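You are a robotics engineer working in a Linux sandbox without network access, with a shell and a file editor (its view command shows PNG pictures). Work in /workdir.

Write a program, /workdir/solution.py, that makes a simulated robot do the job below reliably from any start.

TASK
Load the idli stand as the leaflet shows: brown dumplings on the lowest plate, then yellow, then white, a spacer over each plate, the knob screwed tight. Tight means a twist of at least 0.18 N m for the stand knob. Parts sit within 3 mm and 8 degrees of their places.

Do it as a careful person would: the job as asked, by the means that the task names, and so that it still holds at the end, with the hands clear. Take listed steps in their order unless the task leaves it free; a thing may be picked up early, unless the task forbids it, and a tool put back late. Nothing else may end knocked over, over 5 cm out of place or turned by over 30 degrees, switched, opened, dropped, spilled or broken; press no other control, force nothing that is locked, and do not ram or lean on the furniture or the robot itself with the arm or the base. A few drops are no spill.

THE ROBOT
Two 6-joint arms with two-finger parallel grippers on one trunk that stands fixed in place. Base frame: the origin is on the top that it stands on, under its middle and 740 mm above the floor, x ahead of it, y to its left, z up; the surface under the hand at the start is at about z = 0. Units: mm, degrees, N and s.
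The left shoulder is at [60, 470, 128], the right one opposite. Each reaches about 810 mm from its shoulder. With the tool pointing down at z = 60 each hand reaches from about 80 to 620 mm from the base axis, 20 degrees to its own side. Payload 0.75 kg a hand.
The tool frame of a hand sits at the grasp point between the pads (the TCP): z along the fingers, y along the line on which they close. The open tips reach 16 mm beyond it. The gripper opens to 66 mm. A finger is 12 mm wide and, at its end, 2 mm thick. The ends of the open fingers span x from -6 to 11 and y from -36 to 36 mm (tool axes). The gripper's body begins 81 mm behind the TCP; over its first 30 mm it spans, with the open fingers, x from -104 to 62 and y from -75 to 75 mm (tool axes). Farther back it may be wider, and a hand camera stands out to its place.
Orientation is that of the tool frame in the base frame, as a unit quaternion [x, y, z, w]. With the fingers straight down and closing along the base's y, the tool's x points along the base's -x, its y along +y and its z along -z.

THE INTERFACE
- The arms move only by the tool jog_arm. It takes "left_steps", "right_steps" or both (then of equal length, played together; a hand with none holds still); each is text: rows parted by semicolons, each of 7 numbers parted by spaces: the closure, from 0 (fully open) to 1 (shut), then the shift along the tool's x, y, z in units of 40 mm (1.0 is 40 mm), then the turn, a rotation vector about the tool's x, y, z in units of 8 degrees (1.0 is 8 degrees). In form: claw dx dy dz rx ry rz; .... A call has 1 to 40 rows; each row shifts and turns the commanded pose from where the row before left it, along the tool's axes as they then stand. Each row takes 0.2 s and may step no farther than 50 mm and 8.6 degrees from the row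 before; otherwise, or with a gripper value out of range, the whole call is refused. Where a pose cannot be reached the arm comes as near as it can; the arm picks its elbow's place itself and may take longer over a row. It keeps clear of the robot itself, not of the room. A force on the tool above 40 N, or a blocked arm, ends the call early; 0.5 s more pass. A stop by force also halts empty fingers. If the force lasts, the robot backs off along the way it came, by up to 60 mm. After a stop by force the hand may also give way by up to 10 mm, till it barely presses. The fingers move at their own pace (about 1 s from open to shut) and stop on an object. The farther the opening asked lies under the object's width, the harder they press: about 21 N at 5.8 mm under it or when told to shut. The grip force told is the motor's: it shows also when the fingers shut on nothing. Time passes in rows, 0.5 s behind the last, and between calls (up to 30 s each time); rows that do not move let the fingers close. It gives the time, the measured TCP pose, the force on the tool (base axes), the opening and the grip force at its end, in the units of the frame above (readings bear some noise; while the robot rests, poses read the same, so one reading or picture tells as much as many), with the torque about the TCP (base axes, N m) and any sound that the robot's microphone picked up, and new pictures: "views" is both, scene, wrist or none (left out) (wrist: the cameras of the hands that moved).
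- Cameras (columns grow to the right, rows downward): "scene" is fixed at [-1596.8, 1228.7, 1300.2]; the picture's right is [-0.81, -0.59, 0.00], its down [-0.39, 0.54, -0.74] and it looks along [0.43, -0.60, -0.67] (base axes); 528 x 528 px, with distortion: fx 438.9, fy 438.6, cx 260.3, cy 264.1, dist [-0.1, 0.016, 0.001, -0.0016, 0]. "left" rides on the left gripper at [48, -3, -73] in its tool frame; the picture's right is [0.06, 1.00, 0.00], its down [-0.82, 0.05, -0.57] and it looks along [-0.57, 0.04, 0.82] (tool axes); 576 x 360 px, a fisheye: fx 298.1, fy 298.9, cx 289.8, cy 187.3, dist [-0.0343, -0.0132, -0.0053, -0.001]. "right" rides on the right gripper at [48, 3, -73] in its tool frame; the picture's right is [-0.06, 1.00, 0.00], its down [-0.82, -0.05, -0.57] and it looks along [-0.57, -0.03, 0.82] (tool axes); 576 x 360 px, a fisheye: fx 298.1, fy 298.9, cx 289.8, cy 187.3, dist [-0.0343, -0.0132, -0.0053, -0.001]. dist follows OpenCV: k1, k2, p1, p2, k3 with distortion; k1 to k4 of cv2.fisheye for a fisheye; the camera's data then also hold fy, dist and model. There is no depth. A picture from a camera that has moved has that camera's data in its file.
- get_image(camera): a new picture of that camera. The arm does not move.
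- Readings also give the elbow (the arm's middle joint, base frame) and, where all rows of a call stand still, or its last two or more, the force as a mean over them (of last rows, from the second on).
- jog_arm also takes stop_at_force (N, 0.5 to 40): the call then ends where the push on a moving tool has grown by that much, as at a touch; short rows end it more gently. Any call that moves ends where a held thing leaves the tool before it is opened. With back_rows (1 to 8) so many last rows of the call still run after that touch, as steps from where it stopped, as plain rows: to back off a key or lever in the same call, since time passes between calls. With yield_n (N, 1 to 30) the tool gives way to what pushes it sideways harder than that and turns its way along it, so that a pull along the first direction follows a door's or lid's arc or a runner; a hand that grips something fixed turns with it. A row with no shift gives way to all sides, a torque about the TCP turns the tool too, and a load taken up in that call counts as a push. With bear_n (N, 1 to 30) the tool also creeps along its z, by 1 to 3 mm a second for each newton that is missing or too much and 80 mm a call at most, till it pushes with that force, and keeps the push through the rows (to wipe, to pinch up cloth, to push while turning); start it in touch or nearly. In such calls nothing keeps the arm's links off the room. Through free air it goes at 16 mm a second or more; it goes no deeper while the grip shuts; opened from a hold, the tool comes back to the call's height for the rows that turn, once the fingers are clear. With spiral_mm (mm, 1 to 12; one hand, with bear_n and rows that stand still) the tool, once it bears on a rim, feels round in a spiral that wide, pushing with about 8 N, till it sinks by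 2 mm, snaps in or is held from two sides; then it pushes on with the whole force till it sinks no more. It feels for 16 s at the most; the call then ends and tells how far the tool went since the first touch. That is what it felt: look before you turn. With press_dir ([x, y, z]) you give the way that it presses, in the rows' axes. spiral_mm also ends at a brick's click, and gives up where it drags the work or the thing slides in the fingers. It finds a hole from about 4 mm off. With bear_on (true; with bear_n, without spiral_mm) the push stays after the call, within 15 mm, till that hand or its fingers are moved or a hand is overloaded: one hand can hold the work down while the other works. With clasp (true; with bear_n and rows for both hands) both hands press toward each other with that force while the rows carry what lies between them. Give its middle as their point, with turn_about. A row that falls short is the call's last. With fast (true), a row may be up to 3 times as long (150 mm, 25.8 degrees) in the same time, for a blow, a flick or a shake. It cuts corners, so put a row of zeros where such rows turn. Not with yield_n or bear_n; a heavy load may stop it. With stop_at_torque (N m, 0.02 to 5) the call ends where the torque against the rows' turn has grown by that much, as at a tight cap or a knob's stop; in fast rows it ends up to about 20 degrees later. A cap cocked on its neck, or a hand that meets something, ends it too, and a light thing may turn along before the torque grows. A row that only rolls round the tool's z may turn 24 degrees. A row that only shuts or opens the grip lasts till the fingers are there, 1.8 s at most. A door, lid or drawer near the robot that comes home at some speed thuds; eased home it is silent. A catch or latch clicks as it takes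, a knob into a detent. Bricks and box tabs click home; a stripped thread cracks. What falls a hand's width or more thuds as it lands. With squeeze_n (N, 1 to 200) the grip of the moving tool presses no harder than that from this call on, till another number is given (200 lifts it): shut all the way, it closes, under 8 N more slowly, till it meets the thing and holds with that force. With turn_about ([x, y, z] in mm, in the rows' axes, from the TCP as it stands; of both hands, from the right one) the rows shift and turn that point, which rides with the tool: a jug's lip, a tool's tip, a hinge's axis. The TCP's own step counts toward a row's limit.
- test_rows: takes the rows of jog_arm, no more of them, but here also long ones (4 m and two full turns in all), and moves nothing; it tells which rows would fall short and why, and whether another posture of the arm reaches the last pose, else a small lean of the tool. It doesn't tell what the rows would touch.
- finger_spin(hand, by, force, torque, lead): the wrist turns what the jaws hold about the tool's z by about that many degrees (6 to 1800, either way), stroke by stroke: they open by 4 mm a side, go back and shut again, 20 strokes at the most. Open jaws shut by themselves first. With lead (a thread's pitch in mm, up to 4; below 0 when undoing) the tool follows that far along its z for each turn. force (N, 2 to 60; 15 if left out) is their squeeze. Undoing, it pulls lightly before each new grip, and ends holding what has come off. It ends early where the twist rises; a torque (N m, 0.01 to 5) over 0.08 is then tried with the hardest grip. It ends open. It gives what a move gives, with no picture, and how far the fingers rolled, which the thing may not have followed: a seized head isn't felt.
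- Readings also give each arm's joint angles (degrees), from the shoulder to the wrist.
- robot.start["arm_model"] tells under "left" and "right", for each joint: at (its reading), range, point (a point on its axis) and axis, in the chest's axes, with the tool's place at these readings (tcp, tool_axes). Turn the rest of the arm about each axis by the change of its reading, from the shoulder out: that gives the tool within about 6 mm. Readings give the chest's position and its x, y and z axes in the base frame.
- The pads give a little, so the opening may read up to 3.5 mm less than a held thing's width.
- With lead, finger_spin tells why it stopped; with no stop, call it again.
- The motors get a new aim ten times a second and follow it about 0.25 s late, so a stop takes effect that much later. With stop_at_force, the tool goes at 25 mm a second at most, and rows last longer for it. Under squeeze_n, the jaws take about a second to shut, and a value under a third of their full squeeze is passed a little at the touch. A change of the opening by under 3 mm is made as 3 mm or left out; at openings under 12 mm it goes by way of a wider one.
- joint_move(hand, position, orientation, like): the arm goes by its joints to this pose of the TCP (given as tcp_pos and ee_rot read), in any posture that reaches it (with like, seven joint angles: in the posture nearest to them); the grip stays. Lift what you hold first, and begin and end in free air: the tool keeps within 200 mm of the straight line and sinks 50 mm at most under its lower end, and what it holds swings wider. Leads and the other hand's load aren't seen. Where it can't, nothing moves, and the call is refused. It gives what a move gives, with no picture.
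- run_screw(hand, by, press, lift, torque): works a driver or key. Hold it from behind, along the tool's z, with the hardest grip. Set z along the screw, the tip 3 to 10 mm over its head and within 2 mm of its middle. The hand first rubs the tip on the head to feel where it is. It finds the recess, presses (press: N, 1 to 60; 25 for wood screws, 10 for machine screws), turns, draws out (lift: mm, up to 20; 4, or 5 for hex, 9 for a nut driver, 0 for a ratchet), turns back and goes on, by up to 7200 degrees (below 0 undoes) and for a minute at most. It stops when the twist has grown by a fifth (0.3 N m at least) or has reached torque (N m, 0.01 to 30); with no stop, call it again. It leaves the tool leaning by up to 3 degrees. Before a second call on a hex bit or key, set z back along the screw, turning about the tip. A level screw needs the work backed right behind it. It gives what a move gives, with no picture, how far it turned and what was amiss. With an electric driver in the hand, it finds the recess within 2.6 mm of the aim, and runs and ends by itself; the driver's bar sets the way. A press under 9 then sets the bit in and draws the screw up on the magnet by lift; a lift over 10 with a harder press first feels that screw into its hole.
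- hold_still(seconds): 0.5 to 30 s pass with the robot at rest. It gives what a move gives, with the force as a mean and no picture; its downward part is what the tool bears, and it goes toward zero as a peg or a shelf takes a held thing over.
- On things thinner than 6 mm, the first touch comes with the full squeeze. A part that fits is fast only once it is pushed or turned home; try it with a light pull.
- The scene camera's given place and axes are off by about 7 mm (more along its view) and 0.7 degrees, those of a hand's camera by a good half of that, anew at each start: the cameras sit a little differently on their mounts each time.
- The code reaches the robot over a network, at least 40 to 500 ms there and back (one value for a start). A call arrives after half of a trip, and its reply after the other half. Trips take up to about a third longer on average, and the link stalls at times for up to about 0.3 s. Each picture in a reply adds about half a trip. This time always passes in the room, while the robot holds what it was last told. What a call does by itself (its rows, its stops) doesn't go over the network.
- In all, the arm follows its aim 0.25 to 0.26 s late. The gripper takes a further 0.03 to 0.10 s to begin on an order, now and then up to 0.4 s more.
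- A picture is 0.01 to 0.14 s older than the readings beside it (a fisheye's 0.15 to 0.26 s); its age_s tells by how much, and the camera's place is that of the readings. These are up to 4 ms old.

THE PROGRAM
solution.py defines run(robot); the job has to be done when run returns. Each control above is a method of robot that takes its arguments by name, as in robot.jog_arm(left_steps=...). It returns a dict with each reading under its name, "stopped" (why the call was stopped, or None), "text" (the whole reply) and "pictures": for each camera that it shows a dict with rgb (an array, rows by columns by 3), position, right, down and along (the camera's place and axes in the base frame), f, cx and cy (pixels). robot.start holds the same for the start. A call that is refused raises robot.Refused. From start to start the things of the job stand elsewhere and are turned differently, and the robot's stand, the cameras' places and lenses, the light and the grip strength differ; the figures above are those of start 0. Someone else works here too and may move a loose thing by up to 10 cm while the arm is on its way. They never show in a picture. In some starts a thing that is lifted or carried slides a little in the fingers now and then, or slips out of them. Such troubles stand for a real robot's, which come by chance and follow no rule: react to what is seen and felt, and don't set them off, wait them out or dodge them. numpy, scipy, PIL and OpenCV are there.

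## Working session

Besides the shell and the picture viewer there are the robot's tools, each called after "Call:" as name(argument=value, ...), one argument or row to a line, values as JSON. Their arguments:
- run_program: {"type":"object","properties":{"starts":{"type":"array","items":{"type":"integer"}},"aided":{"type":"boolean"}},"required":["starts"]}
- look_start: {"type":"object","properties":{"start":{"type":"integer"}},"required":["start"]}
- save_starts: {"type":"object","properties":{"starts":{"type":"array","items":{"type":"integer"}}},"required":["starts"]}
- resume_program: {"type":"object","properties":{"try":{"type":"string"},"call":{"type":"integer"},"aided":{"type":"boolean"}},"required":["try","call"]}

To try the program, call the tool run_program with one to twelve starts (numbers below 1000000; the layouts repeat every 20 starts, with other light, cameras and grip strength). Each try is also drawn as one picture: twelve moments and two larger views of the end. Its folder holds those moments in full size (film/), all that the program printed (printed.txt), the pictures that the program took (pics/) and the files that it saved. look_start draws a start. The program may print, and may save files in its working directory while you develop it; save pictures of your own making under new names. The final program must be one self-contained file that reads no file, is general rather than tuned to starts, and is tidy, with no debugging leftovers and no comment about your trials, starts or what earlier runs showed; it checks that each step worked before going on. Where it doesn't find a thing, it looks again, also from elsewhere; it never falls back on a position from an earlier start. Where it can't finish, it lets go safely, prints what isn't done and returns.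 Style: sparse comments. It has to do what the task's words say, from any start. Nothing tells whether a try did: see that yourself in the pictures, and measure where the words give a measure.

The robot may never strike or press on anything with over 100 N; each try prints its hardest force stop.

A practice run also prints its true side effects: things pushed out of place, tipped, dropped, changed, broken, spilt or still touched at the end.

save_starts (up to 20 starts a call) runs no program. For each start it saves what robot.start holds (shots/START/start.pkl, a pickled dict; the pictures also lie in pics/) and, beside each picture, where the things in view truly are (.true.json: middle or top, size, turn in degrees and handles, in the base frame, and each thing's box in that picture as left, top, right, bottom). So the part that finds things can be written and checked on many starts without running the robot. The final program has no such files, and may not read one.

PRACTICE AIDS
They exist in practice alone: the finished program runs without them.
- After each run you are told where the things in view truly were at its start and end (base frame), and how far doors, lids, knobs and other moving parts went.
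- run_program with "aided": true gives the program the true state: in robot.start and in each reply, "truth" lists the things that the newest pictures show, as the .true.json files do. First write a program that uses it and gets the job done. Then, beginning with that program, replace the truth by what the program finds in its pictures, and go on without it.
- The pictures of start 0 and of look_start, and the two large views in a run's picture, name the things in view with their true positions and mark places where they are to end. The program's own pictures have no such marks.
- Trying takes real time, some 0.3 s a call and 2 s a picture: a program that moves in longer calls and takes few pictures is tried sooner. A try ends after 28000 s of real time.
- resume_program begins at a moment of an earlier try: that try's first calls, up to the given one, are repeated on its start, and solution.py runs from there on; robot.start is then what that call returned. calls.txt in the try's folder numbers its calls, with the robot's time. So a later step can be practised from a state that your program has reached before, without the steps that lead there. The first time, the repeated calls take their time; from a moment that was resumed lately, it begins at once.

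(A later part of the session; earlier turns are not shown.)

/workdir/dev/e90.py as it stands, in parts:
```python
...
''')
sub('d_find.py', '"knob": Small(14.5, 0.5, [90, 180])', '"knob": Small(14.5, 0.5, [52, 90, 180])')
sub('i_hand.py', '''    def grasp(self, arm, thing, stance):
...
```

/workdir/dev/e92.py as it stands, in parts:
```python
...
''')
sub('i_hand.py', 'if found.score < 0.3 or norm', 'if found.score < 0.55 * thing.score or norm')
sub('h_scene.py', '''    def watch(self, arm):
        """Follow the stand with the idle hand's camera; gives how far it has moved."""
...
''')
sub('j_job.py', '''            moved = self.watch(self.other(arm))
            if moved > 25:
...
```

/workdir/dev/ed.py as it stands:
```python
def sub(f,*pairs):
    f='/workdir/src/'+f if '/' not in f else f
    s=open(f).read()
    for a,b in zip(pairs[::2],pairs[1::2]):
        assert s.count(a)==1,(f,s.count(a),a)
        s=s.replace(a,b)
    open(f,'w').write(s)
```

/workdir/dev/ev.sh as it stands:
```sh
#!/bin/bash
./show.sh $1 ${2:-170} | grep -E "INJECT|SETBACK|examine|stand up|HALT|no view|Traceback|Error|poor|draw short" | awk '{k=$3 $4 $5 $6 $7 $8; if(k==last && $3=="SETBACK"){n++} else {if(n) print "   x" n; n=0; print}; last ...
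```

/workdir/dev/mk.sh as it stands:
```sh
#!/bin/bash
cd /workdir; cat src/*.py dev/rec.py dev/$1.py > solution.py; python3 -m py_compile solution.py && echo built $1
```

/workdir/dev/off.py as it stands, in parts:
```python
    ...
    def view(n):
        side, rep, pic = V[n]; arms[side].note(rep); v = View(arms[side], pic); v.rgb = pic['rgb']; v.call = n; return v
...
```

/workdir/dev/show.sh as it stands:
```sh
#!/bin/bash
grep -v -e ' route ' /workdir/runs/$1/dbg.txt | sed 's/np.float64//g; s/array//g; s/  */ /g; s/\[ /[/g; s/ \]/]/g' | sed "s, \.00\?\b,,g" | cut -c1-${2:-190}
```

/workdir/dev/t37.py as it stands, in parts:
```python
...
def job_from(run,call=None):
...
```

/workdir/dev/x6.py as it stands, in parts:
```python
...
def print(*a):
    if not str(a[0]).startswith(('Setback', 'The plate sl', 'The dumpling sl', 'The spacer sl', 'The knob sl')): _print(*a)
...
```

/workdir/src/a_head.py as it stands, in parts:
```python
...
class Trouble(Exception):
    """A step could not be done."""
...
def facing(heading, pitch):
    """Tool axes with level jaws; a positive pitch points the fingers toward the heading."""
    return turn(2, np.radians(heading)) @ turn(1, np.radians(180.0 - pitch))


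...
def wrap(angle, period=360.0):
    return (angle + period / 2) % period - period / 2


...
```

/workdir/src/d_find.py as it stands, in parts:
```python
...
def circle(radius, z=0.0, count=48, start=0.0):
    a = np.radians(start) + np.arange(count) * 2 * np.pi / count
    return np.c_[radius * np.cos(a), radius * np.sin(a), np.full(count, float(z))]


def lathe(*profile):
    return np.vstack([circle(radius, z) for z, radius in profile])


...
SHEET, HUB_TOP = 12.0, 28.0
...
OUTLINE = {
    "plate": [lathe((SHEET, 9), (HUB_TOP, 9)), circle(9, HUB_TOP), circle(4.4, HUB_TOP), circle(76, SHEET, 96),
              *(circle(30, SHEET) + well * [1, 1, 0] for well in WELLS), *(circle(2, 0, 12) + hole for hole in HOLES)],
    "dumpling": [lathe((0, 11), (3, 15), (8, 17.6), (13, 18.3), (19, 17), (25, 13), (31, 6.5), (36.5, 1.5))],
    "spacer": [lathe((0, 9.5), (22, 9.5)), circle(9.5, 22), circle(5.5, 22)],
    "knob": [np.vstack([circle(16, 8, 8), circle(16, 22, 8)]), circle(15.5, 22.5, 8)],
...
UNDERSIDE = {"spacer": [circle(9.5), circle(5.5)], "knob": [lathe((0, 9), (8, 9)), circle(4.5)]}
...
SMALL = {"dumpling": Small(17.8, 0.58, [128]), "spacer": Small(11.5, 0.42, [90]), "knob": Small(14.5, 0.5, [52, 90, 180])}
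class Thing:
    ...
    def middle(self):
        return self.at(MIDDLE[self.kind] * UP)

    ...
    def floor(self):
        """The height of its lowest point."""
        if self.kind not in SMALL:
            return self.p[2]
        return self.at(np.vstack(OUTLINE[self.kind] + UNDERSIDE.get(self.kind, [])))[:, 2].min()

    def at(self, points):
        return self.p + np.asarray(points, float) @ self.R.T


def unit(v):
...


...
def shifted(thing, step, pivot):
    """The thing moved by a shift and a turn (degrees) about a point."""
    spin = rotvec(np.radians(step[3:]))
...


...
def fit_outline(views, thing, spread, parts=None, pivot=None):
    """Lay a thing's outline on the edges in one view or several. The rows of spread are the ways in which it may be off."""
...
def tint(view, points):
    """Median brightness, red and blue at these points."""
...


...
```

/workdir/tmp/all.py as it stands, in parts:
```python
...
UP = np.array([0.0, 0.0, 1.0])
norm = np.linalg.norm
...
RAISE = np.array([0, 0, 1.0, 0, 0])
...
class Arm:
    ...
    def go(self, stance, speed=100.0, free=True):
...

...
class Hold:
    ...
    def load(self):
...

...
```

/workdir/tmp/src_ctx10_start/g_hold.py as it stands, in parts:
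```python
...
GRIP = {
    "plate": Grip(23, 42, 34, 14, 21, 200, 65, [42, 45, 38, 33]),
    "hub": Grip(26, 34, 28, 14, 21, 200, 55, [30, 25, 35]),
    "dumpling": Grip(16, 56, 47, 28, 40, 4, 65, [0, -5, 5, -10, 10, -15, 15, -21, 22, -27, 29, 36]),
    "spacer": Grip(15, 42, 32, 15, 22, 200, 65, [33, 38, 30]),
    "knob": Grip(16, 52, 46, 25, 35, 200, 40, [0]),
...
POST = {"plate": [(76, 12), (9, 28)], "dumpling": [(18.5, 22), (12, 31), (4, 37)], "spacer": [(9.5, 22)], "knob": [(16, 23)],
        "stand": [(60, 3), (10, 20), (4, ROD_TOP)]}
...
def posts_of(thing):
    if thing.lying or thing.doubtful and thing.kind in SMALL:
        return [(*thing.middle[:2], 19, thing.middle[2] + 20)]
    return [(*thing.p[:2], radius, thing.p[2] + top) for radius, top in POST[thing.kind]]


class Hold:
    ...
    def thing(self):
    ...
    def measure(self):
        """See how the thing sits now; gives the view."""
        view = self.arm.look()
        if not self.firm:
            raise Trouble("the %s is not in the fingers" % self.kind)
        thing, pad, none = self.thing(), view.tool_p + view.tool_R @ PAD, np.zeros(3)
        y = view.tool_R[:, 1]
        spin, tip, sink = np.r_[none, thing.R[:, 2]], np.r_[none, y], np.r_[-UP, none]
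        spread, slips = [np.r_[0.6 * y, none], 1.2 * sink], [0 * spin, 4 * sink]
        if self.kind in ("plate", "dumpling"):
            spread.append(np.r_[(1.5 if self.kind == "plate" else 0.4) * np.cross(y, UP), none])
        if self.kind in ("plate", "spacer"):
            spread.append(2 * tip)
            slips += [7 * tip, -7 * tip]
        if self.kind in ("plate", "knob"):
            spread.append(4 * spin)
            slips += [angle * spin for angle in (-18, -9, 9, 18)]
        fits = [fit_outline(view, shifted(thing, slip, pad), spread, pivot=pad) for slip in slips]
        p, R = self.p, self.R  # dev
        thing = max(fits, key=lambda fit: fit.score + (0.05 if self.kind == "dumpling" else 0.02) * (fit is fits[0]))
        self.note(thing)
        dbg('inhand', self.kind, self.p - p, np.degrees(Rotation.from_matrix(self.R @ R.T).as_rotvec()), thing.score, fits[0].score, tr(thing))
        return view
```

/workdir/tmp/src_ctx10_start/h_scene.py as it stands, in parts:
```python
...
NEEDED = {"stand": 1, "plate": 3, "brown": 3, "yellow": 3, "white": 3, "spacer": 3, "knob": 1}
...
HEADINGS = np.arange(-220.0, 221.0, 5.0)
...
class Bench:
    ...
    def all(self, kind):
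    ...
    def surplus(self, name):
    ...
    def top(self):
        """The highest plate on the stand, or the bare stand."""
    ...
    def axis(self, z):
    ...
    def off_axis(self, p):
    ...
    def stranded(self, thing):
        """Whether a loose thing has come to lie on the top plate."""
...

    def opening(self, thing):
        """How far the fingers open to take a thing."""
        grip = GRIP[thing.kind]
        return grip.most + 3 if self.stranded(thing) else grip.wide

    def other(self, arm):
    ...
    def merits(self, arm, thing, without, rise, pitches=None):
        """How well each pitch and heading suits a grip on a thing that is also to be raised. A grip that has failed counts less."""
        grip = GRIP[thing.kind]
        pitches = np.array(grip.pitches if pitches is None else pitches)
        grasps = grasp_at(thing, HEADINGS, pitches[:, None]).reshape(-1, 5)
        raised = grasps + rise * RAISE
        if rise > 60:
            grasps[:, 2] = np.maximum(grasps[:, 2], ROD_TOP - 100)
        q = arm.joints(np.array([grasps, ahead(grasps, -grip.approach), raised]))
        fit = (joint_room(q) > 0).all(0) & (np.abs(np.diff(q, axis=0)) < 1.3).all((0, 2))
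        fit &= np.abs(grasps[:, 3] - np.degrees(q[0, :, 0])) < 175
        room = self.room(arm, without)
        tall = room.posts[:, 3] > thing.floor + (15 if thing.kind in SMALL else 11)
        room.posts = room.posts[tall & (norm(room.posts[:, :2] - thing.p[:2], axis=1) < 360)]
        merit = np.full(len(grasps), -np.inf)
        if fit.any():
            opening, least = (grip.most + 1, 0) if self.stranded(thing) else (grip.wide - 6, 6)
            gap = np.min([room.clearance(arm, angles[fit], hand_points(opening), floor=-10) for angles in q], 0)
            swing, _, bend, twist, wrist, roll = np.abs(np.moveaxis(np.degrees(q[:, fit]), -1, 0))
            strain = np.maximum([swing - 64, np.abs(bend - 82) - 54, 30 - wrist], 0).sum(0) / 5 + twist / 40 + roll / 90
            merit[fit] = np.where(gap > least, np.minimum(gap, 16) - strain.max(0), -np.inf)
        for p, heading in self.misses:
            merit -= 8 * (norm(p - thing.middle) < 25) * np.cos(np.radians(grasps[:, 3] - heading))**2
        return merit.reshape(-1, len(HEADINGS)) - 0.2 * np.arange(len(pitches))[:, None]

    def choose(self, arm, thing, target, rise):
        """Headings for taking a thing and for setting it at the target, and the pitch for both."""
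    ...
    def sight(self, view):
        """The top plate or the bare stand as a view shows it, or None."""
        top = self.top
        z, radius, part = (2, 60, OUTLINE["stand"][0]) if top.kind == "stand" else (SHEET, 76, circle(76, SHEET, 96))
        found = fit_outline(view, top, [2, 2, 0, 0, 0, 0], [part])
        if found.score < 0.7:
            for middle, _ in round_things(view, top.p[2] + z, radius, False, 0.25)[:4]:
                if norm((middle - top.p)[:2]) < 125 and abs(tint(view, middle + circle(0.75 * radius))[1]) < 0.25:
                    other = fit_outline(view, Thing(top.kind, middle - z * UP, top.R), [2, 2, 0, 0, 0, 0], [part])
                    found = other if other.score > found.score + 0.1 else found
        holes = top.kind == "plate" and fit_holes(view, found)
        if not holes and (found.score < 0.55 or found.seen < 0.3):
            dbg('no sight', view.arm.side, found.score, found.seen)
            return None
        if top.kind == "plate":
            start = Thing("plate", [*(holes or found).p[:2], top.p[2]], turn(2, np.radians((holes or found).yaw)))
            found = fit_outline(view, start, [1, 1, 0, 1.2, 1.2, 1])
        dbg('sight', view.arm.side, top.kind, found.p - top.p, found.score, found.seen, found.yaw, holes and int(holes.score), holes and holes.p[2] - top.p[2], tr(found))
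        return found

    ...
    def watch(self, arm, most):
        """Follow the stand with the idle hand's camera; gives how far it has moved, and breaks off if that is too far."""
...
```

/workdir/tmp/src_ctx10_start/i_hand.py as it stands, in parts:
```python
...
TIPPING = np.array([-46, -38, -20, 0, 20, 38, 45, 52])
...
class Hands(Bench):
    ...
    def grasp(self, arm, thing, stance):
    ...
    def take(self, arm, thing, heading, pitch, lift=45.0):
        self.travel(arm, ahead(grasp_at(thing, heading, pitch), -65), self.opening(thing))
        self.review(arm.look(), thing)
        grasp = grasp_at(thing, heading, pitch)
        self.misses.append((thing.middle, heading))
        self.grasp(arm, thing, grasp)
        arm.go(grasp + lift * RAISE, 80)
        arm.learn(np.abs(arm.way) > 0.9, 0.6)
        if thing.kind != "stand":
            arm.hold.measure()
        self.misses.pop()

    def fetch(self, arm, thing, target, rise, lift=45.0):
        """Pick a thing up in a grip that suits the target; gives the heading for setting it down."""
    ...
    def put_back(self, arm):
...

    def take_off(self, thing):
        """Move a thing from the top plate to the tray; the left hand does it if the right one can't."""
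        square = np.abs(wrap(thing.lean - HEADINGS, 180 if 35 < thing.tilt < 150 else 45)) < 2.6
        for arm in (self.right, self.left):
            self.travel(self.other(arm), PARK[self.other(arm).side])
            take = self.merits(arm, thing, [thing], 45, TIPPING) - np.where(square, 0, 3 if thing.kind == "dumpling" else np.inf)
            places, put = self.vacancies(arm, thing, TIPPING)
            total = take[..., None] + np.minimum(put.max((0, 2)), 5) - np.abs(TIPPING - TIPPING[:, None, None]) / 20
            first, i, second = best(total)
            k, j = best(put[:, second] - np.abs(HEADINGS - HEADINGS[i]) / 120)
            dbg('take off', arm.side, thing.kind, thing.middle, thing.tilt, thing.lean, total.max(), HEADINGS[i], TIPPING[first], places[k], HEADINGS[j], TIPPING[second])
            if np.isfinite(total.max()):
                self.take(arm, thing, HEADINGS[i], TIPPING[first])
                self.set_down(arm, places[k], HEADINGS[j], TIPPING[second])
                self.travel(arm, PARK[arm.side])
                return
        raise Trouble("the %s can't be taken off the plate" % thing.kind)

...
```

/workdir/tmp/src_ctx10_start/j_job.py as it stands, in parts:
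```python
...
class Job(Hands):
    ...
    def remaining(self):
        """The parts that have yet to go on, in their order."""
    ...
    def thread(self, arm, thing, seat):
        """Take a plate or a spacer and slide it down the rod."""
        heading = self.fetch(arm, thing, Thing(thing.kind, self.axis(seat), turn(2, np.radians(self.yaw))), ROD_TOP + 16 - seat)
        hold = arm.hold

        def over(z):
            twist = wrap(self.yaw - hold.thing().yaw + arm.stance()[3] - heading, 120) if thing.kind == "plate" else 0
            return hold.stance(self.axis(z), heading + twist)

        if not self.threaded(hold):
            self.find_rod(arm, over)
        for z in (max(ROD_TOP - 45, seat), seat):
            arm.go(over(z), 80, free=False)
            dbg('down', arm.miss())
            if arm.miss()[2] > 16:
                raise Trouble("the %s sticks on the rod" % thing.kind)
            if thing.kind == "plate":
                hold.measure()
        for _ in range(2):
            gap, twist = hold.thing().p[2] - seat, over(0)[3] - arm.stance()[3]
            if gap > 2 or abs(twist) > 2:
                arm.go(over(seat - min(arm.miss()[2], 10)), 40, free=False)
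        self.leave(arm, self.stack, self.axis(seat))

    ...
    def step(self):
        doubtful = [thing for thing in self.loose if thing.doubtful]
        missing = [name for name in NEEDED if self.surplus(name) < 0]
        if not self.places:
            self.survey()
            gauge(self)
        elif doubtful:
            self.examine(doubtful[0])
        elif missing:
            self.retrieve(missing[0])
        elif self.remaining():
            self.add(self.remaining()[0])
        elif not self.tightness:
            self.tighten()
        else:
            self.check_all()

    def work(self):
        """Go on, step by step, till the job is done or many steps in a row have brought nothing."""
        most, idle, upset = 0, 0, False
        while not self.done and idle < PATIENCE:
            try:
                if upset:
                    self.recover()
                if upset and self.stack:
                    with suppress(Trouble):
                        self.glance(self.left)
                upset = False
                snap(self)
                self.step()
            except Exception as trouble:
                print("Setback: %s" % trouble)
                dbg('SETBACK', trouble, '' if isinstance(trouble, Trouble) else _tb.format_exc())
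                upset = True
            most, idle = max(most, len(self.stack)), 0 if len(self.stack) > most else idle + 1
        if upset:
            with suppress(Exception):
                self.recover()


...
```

```bash
cd /workdir/dev; cat > /tmp/e3.py <<'E'
from ed import sub
sub('d_find.py','''        if self.kind not in SMALL:
            return self.p[2]
        return self.at(np.vstack(OUTLINE[self.kind] + UNDERSIDE.get(self.kind, [])))[:, 2].min()
''','''        if self.kind == "plate":
            return self.at(lathe((0, 40), (SHEET, 76)))[:, 2].min()
        if self.kind in SMALL:
            return self.at(np.vstack(OUTLINE[self.kind] + UNDERSIDE.get(self.kind, [])))[:, 2].min()
        return self.p[2]
''')
sub('g_hold.py','''    if thing.lying or thing.doubtful and thing.kind in SMALL:
        return [(*thing.middle[:2], 19, thing.middle[2] + 20)]
    return [(*thing.p[:2], radius, thing.p[2] + top) for radius, top in POST[thing.kind]]
''','''    if thing.kind in SMALL and (thing.lying or thing.doubtful):
        return [(*thing.middle[:2], 19 if thing.doubtful else min(SMALL[thing.kind].radius + 3, 19), thing.middle[2] + 20)]
    slope = np.sin(np.radians(thing.tilt)) if thing.tilt > 4 else 0
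    return [(*thing.p[:2], radius, thing.p[2] + top + radius * slope) for radius, top in POST[thing.kind]]
''','''        p, R = self.p, self.R  # dev
''','''        if self.kind in ("plate", "spacer") and max(fit.score for fit in fits) < 0.4:
            fits += [fit_outline(view, shifted(thing, angle * tip, pad), spread, pivot=pad) for angle in range(-60, 61, 6)]
        p, R = self.p, self.R  # dev
''')
sub('h_scene.py','''    def opening(self, thing):
        """How far the fingers open to take a thing."""
        grip = GRIP[thing.kind]
        return grip.most + 3 if self.stranded(thing) else grip.wide
''','''    def overlaps(self, thing):
        """Whether this is a loose plate with its rim over or under a plate on the stand."""
        return thing.kind == "plate" and self.off_axis(thing.p) < 152 and self.top.kind == "plate"

    def cramped(self, thing):
        """Whether a thing calls for a narrow grip that passes close by its neighbours."""
        return thing.kind in SMALL and thing in self.loose and (self.stranded(thing) or thing.troubles > 3)

    def opening(self, thing):
        """How far the fingers open to take a thing."""
        grip = GRIP[thing.kind]
        return grip.most + 3 if self.cramped(thing) else grip.wide
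''','''(grip.most + 1, 0) if self.stranded(thing) else''','''(grip.most + 1, 0) if self.cramped(thing) else''',
'''        for p, heading in self.misses:
''','''        if thing.kind == "plate":
            merit -= 20 * np.abs(facing(grasps[:, 3], 0)[..., 1] @ thing.R[:, 2])
        for p, heading in self.misses:
''','''                if norm((middle - top.p)[:2]) < 125 and abs(tint(view, middle + circle(0.75 * radius))[1]) < 0.25:
''','''                loose = any(norm(np.cross(plate.at(SHEET * UP) - view.p, unit(middle - view.p))) < 25 for plate in self.all("plate"))
                if not loose and norm((middle - top.p)[:2]) < 125 and abs(tint(view, middle + circle(0.75 * radius))[1]) < 0.25:
''')
sub('i_hand.py','''        self.grasp(arm, thing, grasp)
        arm.go(grasp + lift * RAISE, 80)
''','''        self.grasp(arm, thing, grasp)
        if self.overlaps(thing) and thing.at(circle(76, SHEET))[:, 2].max() < self.top.p[2] + SHEET:
            away = thing.p - self.axis(thing.p[2])
            grasp[:3] += (162 - norm(away)) * unit(away)
            arm.go(grasp + 3 * RAISE, 40, free=False)
        arm.go(grasp + lift * RAISE, 80)
''','''    def take_off(self, thing):
''','''    def clear_away(self, plate):
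        """Take a plate that has come to lie against the stand back to its tray."""
        plate.troubles += 1
        heading, _, pitch = self.choose(self.left, plate, plate, 45)
        self.take(self.left, plate, heading, pitch)
        self.put_back(self.left)

    def take_off(self, thing):
''')
sub('j_job.py','''            arm.hold.measure()
            if self.watch(''','''            arm.hold.measure()
            if np.abs(over(0)[4] - np.array(GRIP[arm.hold.kind].pitches)).min() > 12:
                raise Trouble("the %s has turned in the fingers" % arm.hold.kind)
            if self.watch(''','''        missing = [name for name in NEEDED if self.surplus(name) < 0]
''','''        missing = [name for name in NEEDED if self.surplus(name) < 0]
        astray = [thing for thing in self.loose if self.overlaps(thing) and thing.troubles < 4]
''','''        elif self.remaining():
''','''        elif astray:
            self.clear_away(astray[0])
        elif self.remaining():
''','''                if upset and self.stack:
''','''                if upset and self.stack and self.surplus("plate") >= 0:
''')
E
PYTHONPATH=. python3 /tmp/e3.py; cat > t92.py <<'E'
from t37 import *
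import lib
job,calls=job_from('050_start315',919)
sp=job.all('spacer'); print([(t.p,t.tilt,t.troubles) for t in job.loose], job.leaflet)
for t in sp:
    for tr_ in (0,4):
        t.troubles=tr_
        m=job.merits(job.right,t,[t],45,TIPPING if t.lying else None)
        sq=np.abs(wrap(t.lean-HEADINGS,180))<2.6 if t.lying else np.ones(len(HEADINGS),bool)
        print(t.p,tr_,m.max(),m[:,sq].max())
job,calls=job_from('050_start314',473)
for t in job.all('plate'): print(t.p,job.off_axis(t.p),job.overlaps(t))
E
timeout 300 python3 t92.py; cat res.sh
```

```text
[(array([299.34, 276.65,   4.  ]), np.float64(0.0), 0), (array([ 474.26, -407.65,    4.  ]), np.float64(0.0), 0), (array([ 474.56, -289.17,    4.  ]), np.float64(0.0), 2), (array([ 267.47, -324.55,    4.  ]), np.float64(0.0), 0), (array([ 336.35, -399.22,    4.  ]), np.float64(0.0), 0), (array([ 405.44, -249.98,    4.  ]), np.float64(0.0), 0), (array([ 445.22, -295.76,   13.35]), np.float64(90.0), 1)] 519.1685087915232
[ 474.56 -289.17    4.  ] 0 3.970417774483163 3.970417774483163
[ 474.56 -289.17    4.  ] 4 0.14481673838580222 0.14481673838580222
[ 445.22 -295.76   13.35] 0 13.190397207437607 -inf
[ 445.22 -295.76   13.35] 4 10.740710543888612 -0.0870331320590958
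[286.5  328.62   4.  ] 396.19856581142926 False
[376.28 -17.47  -0.57] 91.91829264505046 True
#!/bin/bash
# res.sh RUN CALL 'python code using job'
cd /workdir; python3 - "$@" <<'P'
import sys,pickle,base64
run,call=sys.argv[1],int(sys.argv[2]); code=sys.argv[3] if len(sys.argv)>3 else 'job.work(); job.retire()'
blob=base64.b64encode(pickle.load(open(f'runs/{run}/snaps.pkl','rb'))[call]).decode()
body='\n'.join('    '+l for l in code.split('\n'))
open('dev/xr.py','w').write(f'def _go(r):\n    job = restore(r, "{blob}", {call})\n{body}\ndef run(robot): dev_run(robot, _go)\n')
P
dev/mk.sh xr
```

```bash
cd /workdir/dev; ./res.sh 050_start314 449 'job.work(); job.retire(); print(job.done, job.tightness)'
```

```text
built xr
```

Call:
resume_program(
  try="050_start314",
  call=449,
  aided=true,
)

```text
start 314: the program ran to its end; ended at 2281 s after 1091 calls; force stops 0; side effects: none; picture: runs/051_start314/film.png
truly, at the start (base frame, mm): idli stand middle [385.0, -23.0, 92.0], turned -107.0 degrees; idli plate middle [299.0, 163.0, 18.0], turned -90.0 degrees; brass spacer middle [475.0, -183.0, 15.0], turned -90.0 degrees; brown dumpling middle [268.0, -200.0, 23.0], turned -90.0 degrees; brown dumpling middle [337.0, -275.0, 23.0], turned -90.0 degrees; brown dumpling middle [406.0, -350.0, 23.0], turned -90.0 degrees; idli plate middle [299.0, 327.0, 18.0], turned -90.0 degrees; brass spacer middle [475.0, -238.0, 15.0], turned -90.0 degrees; yellow dumpling middle [337.0, -200.0, 23.0], turned -90.0 degrees; yellow dumpling middle [406.0, -275.0, 23.0], turned -90.0 degrees; yellow dumpling middle [268.0, -350.0, 23.0], turned -90.0 degrees; idli plate middle [441.0, 245.0, 18.0], turned -90.0 degrees; brass spacer middle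 [475.0, -293.0, 15.0], turned -90.0 degrees; white dumpling middle [406.0, -200.0, 23.0], turned -90.0 degrees; white dumpling middle [268.0, -275.0, 23.0], turned -90.0 degrees; white dumpling middle [337.0, -350.0, 23.0], turned -90.0 degrees
truly, at the end (base frame, mm): idli plate middle [310.0, -73.0, 34.0], turned -130.0 degrees; brown dumpling middle [276.0, -46.0, 41.0], turned 78.0 degrees; idli plate middle [310.0, -73.0, 84.0], turned 170.0 degrees; yellow dumpling middle [318.0, -34.0, 91.0], turned 147.0 degrees; idli plate middle [309.0, -73.0, 134.0], turned -10.0 degrees; brass spacer middle [310.0, -73.0, 159.0], turned 142.0 degrees; white dumpling middle [301.0, -113.0, 141.0], turned 117.0 degrees; white dumpling middle [348.0, -59.0, 141.0], turned -165.0 degrees; white dumpling middle [279.0, -46.0, 141.0], turned -173.0 degrees; stand knob middle [310.0, -73.0, 181.0], turned -25.0 degrees; blue tray middle [370.0, -275.0, 7.0], turned -90.0 degrees; green tray middle [370.0, 245.0, 7.0], turned -90.0 degrees
Setback: the plate is not where it was
Setback: the dumpling is not in its well
True 0.4225
```

```bash
cd /workdir/dev; ./ev.sh 051_start314 200 | head -30; cat chk.py; ./res.sh 050_start313 762 'job.work(); job.retire(); print(job.done, job.tightness)'
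```

```text
 12 667.8 examine plate [376.31 -19.29 4.] 3 [377.1 -12.28 23.61] 14.67 12.91 -216.10 23 [0. 0. 0.] T(-0.3 0.0 -4.3 y1 t22)
 16 674.8 SETBACK the plate is not where it was 
 18 678.7 draw short 6 [38.16 40. 40. 40. 40. 30.61 5.57 -26.96 -81.95 -520.39 -521.01 -521.57 -522.08 -522.55 -522.96]
 32 702.8 examine plate [377.1 -12.28 23.61] 3 [374.97 -14.73 19.52] 2.13 22.04 -215.76 36 [0. 0. 0.] T(0.3 0.9 0.5 y2 t22)
 71 759.1 examine plate [287.87 164.67 6.16] 3 [287.98 164.86 5.11] 4.87 0.35 -255.97 35 [0. 0. 0.] T(-0.2 -0.2 -1.1 y-0 t0)
 88 783.4 poor [-3.93 3.61 0.] 0.28 T(-10.7 -46.3 3.8 t128)
103 812.7 SETBACK the dumpling is not in its well 
104 814.4 draw short 7 [12.88 13.26 13.9 19.93 22.36 22.36 22.36 28.01 -0.8 -42.23 -125. -125. -125. -125. -125.]
119 836.4 examine dumpling [337.5 -53.93 23.51] 3
147 895.0 examine dumpling [322.06 -92.88 28.8] 5 [325.91 -82.84 57.46] 31.83 128.00 -102.52 0.80 [4.7 0.26 -0.24] T(-0.3 0.7 0.1 t128)
147 895.0 stand up dumpling 128.00 -102.52 25.20 75.00 20 [259.63 -273.88 4.] -65.00 20
198 987.2 examine dumpling [264.29 -284.02 31.59] 5 [263.46 -283.73 29.54] 3.90 128.00 -243.20 0.94 [4.62 0.25 -0.24] T(0.7 0.5 -0.0 t128)
198 987.2 stand up dumpling 128.00 -243.20 -6.92 115.00 -46 [259.63 -273.88 4.] -70.00 52
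242 1065.2 examine dumpling [255.99 -267.89 11.93] 3 [255.08 -266.25 4.73] 4.73 0.00 21.39 1.18 [4.56 0.26 -0.24] T(0.4 0.2 -0.4 t0)
import sys,numpy as np
# line: start | plates x y yaw (low, mid, top) | dumplings x y z ... | spacer x y | knob x y z
for l in sys.stdin:
    if not l.strip(): continue
    s,P,D,R=l.split('|'); P=np.array(P.split(),float).reshape(3,3); D=np.array(D.split(),float).reshape(-1,3); R=np.array(R.split(),float).reshape(-1,3)
    w=lambda a:(a+60)%120-60; off=[]
    for d in D:
        p=P[int(round((d[2]-41)/50))]; a=np.radians(p[2]+150+120*np.arange(3))
        off.append(np.hypot(p[0]+41*np.cos(a)-d[0],p[1]+41*np.sin(a)-d[1]).min())
    print(s,'stagger err',w(P[1,2]-P[0,2]-60),w(P[2,2]-P[1,2]-60),w(P[2,2]-P[0,2]),'dumplings',np.round(off,1),'axis',np.round(np.hypot(*(np.r_[P[:,:2],R[:,:2]]-P[:,:2].mean(0)).T).max(),1),R[:,2])
built xr
```

Call:
resume_program(
  try="050_start313",
  call=762,
  aided=true,
)

```text
start 313: the program ran to its end; ended at 1841 s after 635 calls; force stops 0; side effects: none; picture: runs/052_start313/film.png
truly, at the start (base frame, mm): idli stand middle [313.0, 34.0, 92.0], turned -114.0 degrees; idli plate middle [251.0, 229.0, 18.0], turned -89.0 degrees; brass spacer middle [420.0, -121.0, 15.0], turned -91.0 degrees; brown dumpling middle [213.0, -134.0, 23.0], turned -91.0 degrees; brown dumpling middle [280.0, -210.0, 23.0], turned -91.0 degrees; brown dumpling middle [348.0, -286.0, 23.0], turned -91.0 degrees; idli plate middle [248.0, 393.0, 18.0], turned -89.0 degrees; brass spacer middle [419.0, -176.0, 15.0], turned -91.0 degrees; yellow dumpling middle [282.0, -135.0, 23.0], turned -91.0 degrees; yellow dumpling middle [349.0, -211.0, 23.0], turned -91.0 degrees; yellow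 dumpling middle [210.0, -283.0, 23.0], turned -91.0 degrees; idli plate middle [392.0, 314.0, 18.0], turned -89.0 degrees; brass spacer middle [418.0, -231.0, 15.0], turned -91.0 degrees; white dumpling middle [351.0, -136.0, 23.0], turned -91.0 degrees; white dumpling middle [211.0, -208.0, 23.0], turned -91.0 degrees; white dumpling middle [279.0, -285.0, 23.0], turned -91.0 degrees
truly, at the end (base frame, mm): idli stand middle [258.0, -20.0, 92.0], turned 86.0 degrees; idli plate middle [258.0, -20.0, 34.0], turned 123.0 degrees; brown dumpling middle [221.0, -2.0, 41.0], turned 169.0 degrees; idli plate middle [258.0, -20.0, 134.0], turned 121.0 degrees; yellow dumpling middle [294.0, -40.0, 91.0], turned -37.0 degrees; yellow dumpling middle [256.0, 22.0, 91.0], turned 60.0 degrees; idli plate middle [258.0, -20.0, 84.0], turned 62.0 degrees; brass spacer middle [258.0, -21.0, 159.0], turned 111.0 degrees; white dumpling middle [258.0, -62.0, 141.0], turned 107.0 degrees; white dumpling middle [222.0, -2.0, 141.0], turned 175.0 degrees; white dumpling middle [293.0, 0.0, 141.0], turned 93.0 degrees; stand knob middle [258.0, -20.0, 181.0], turned -36.0 degrees; green tray middle [320.0, 312.0, 7.0], turned -89.0 degrees; blue tray middle [313.0, -211.0, 7.0], turned -91.0 degrees
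True 0.3525
```

```bash
cd /workdir/dev; ./ev.sh 052_start313 200 | head; ./res.sh 050_start315 919 'job.work(); job.retire(); print(job.done, job.tightness)'
```

```text
 38 1033.4 examine plate [252.03 229.43 4.48] 3 [252.64 229.45 4.23] 4.10 0.18 -137.60 36 [0. 0. 0.] T(-0.2 -0.4 -0.2 y0 t0)
built xr
```

Call:
resume_program(
  try="050_start315",
  call=919,
  aided=true,
)

```text
start 315: the program ran to its end; ended at 2265 s after 561 calls; force stops 0; side effects: none; picture: runs/053_start315/film.png
truly, at the start (base frame, mm): idli stand middle [380.0, -63.0, 92.0], turned -90.0 degrees; idli plate middle [299.0, 113.0, 18.0], turned -90.0 degrees; brass spacer middle [475.0, -233.0, 15.0], turned -90.0 degrees; brown dumpling middle [268.0, -250.0, 23.0], turned -90.0 degrees; brown dumpling middle [337.0, -325.0, 23.0], turned -90.0 degrees; brown dumpling middle [406.0, -400.0, 23.0], turned -90.0 degrees; idli plate middle [299.0, 277.0, 18.0], turned -90.0 degrees; brass spacer middle [475.0, -288.0, 15.0], turned -90.0 degrees; yellow dumpling middle [337.0, -250.0, 23.0], turned -90.0 degrees; yellow dumpling middle [406.0, -325.0, 23.0], turned -90.0 degrees; yellow dumpling middle [268.0, -400.0, 23.0], turned -90.0 degrees; idli plate middle [441.0, 195.0, 18.0], turned -90.0 degrees; brass spacer middle [475.0, -343.0, 15.0], turned -90.0 degrees; white dumpling middle [406.0, -250.0, 23.0], turned -90.0 degrees; white dumpling middle [268.0, -325.0, 23.0], turned -90.0 degrees; white dumpling middle [337.0, -400.0, 23.0], turned -90.0 degrees
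truly, at the end (base frame, mm): idli stand middle [345.0, -98.0, 92.0], turned -100.0 degrees; idli plate middle [345.0, -98.0, 34.0], turned -12.0 degrees; brass spacer middle [345.0, -98.0, 159.0], turned 40.0 degrees; brown dumpling middle [316.0, -70.0, 41.0], turned -35.0 degrees; brown dumpling middle [340.0, -126.0, 43.0], turned 174.0 degrees; idli plate middle [345.0, -98.0, 134.0], turned -16.0 degrees; yellow dumpling middle [355.0, -60.0, 91.0], turned 160.0 degrees; yellow dumpling middle [373.0, -126.0, 91.0], turned 15.0 degrees; idli plate middle [345.0, -98.0, 84.0], turned 166.0 degrees; white dumpling middle [385.0, -89.0, 141.0], turned -43.0 degrees; white dumpling middle [317.0, -69.0, 141.0], turned -153.0 degrees; white dumpling middle [332.0, -137.0, 141.0], turned -54.0 degrees; stand knob middle [345.0, -98.0, 181.0], turned 175.0 degrees; blue tray middle [370.0, -325.0, 7.0], turned -90.0 degrees; green tray middle [370.0, 195.0, 7.0], turned -90.0 degrees; yellow tray middle [205.0, 690.0, 18.0], turned -90.0 degrees
Setback: the fallen spacer can't be taken
True 0.4375
```

```bash
cd /workdir/dev; cat > t93.py <<'E'
import pickle,sys,numpy as np
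log=pickle.load(open(f'/workdir/runs/{sys.argv[1]}/log.pkl','rb')); last=None
for i,(n,kw,d) in enumerate(log):
    T=d.get('truth')
    if not T: continue
    S=[t for t in T if 'plate' in t['name'] and t['centre'][2]>30 and t['tilt']<5]
    if not S: continue
    ax=np.array(min(S,key=lambda t:t['centre'][2])['centre'][:2])
    B=sorted((round(float(np.hypot(*(np.array(t['centre'][:2])-ax)))),t['centre'][2],t['tilt']) for t in T if sys.argv[2] in t['name'] and 35<t['centre'][2]<65)
    bad=[b for b in B if abs(b[0]-41)>3]
    if bad and bad!=last: print(i,ax,B); last=bad
E
python3 t93.py 050_start315 brown | head; ./show.sh 050_start315 200 | awk '$1>=518 && $1<=720' | grep -v -e creep -e 'close in' -e settle | head -70
```

```text
517 [347. -96.] [(28, 44.0, 54), (41, 41.0, 2), (41, 41.0, 2)]
557 [347. -95.] [(29, 45.0, 55), (40, 41.0, 3), (40, 41.0, 3)]
558 [347. -96.] [(29, 43.0, 53), (40, 42.0, 0), (41, 42.0, 0)]
518 767.1 INJECT plate [346.45 2.12 195.84]
518 767.1 SETBACK injected drop 
524 775.8 sight left plate [0.65 -0.3 0.] 0.58 1.00 87.83 7 1.32 T(0.2 -0.3 0.0 y0 t2)
524 775.8 SNAP 524 6
536 793.4 examine plate [359.46 29.74 4.] 3 [358.66 30.9 12.56] 12.56 8.97 2.22 12 [0. 0. 0.] T(0.3 0.7 0.6 y0 t9)
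536 793.4 SNAP 536 6
539 797.6 sight left plate [0.62 -0.34 0.] 0.66 0.98 87.84 9 0.96 T(0.3 -0.2 0.0 y0 t2)
541 799.4 sight right plate [-0.75 0.68 0.] 0.56 1.00 87.84 8 0.58 T(0.9 -0.8 0.0 y0 t2)
541 799.4 inspect [-1.06 1.28 0.] 0.89 1.00 brown off -1.2 1.8 z 41 tilt 2
541 799.4 inspect [1.1 0.9 0.] 0.89 1.00 brown off 0.8 1.3 z 41 tilt 2
541 799.4 inspect [2.71 3.81 0.] 0.90 0.62 brown off 1.4 13.0 z 44 tilt 54
541 799.4 choose left plate 13.63 15.08 -70.00 -65.00 33
545 804.6 refind plate [0. 0.02 0.] 0.68 0.86 T(0.3 0.7 0.6 y0 t9)
557 819.0 shut 18.20 [0.89 -1.45 0.41]
560 822.0 inhand plate [-0.52 0.35 0.03] [-0.99 0.78 -2.17] 0.54 0.54 T(-0.5 0.2 0.2 y-1 t7)
560 822.0 SETBACK there is no free way for the left hand 
565 831.0 inhand plate [-0.02 -0.06 0.52] [0.01 -0.04 0.03] 0.53 0.53 T(-0.7 -0.2 0.3 y-1 t2)
569 837.6 leave plate [441.32 195.62 5.75] miss [0.28 0.9 -0.] T(-0.3 -0.2 0.3 y-1 t1)
576 850.2 sight left plate [0.08 0.2 0.] 0.63 1.00 88.00 12 0.50 T(0.1 -0.2 0.0 y-0 t0)
576 850.2 SNAP 576 6
585 864.7 examine plate [441.32 195.62 5.75] 3 [440.41 195.81 3.91] 3.91 0.09 -95.95 12 [0. 0. 0.] T(-0.3 -0.4 0.1 y0 t0)
585 864.7 SNAP 585 6
588 869.4 sight left plate [-0.36 -0.01 0.] 0.75 0.98 87.84 12 -0.89 T(0.5 0.1 0.0 y0 t0)
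590 871.1 sight right plate [-0.35 -0.19 0.] 0.59 1.00 88.10 11 -1.93 T(0.9 0.3 0.0 y-0 t0)
590 871.1 inspect [-1. 1.36 0.] 0.91 1.00 brown off -0.2 0.8 z 42 tilt 0
590 871.1 inspect [1.05 0.91 0.] 0.90 1.00 brown off 0.8 0.3 z 42 tilt 0
590 871.1 inspect [2.99 3.7 0.] 0.90 0.62 brown off 1.4 12.0 z 43 tilt 53
590 871.1 choose left plate 13.69 15.71 75.00 -65.00 42
594 879.2 refind plate [0.04 -0.45 0.] 0.69 0.93 T(-0.4 0.1 0.1 y0 t0)
606 893.5 shut 17.30 [0.81 0.71 0.59]
609 896.4 inhand plate [0.01 0.05 0.06] [-0.47 0.12 -0.52] 0.59 0.59 T(0.4 0.4 0.1 y-1 t0)
613 908.5 inhand plate [-0.18 0.07 -0.07] [-0.01 -0.1 -0.01] 0.56 0.56 T(-0.2 1.2 0.7 y-0 t0)
615 910.7 sight right plate [-0.24 -0.21 0.] 0.60 1.00 88.01 11 -1.42 T(0.8 0.2 0.0 y-0 t0)
615 910.7 watch 0.11
624 921.2 probe 14 [0.7 -0.22 2.07] 175.57 T(0.8 1.4 0.4 y-0 t0) T(0.5 1.1 0.0 t0)
626 922.5 sight right plate [-0.32 -0.39 0.] 0.60 1.00 88.02 10 -1.59 T(0.9 0.5 0.0 y-0 t0)
626 922.5 watch 0.21
627 924.7 down [0.54 0.1 8.06]
629 926.0 inhand plate [0.83 0.32 -0.21] [-1.94 0.11 -2.15] 0.55 0.55 T(-0.0 0.4 0.7 y-0 t1)
630 929.2 down [0.99 -0.61 6.54]
632 930.6 inhand plate [0.02 -0.15 0.19] [-0.15 -0.13 -0.16] 0.54 0.54 T(0.5 0.8 1.0 y-0 t1)
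633 932.9 leave plate [1.19 -0.59 -0.21] miss [1.04 -0.39 5.92] T(0.4 0.6 1.2 y-0 t1)
635 936.2 SNAP 635 7
641 945.6 sight right plate [1.12 -0.2 0.] 0.69 1.00 147.74 12 0.02 T(0.5 0.3 0.0 y0 t0)
643 947.4 sight left plate [-0.45 0.7 0.] 0.57 1.00 148.07 10 -0.94 T(0.8 -0.3 0.0 y-0 t0)
643 947.4 choose right dumpling 15.19 13.50 40.00 -75.00 10
647 952.9 refind dumpling [0.26 -0.09 0.] 0.81 1.00 T(-0.1 0.3 0.3 t0)
659 968.7 shut 33.60 [0.1 0.67 -0.99]
662 971.8 inhand dumpling [-0.33 0.18 -0.67] [-0. 0. -0.] 0.57 0.57 T(-0.2 0.5 -1.0 t0)
665 983.3 INJECT dumpling [345.59 -81.16 222.33]
665 983.3 SETBACK injected drop 
669 988.0 sight left plate [-0.86 1.28 0.] 0.54 1.00 148.33 9 3.37 T(0.5 -0.8 0.0 y-0 t2)
669 988.0 SNAP 669 7
682 1010.3 small 0.84
689 1027.4 small 0.84
689 1027.4 examine dumpling [313.06 -120.9 78.8] 5 [311.65 -132.55 96.83] 71.20 128.00 87.78 0.84 [4.81 0.21 -0.82] T(0.6 -0.1 -0.3 t127)
689 1027.4 SNAP 689 7
689 1027.4 stand up dumpling 128.00 87.78 32.60 -90.00 -20 [336.44 -250.05 4.] -10.00 -20
694 1036.8 refind dumpling [-0.71 -0.39 0.] 0.79 1.00 T(0.7 0.3 -0.3 t127)
706 1052.6 shut 30.00 [-0.47 0.64 -1.59]
709 1055.7 inhand dumpling [-0.48 0.03 1.91] [0. -0. 0.] 0.67 0.67 T(-0.0 0.7 2.3 t127)
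713 1063.3 inhand dumpling [-0.09 0.52 -0.44] [-0. 0. -0.] 0.67 0.67 T(-1.4 0.1 1.5 t127)
717 1069.3 leave dumpling [347.64 -252.71 32.41] miss [0.5 0.07 0.] T(-1.8 0.3 1.1 t127)
719 1072.6 SNAP 719 7
```

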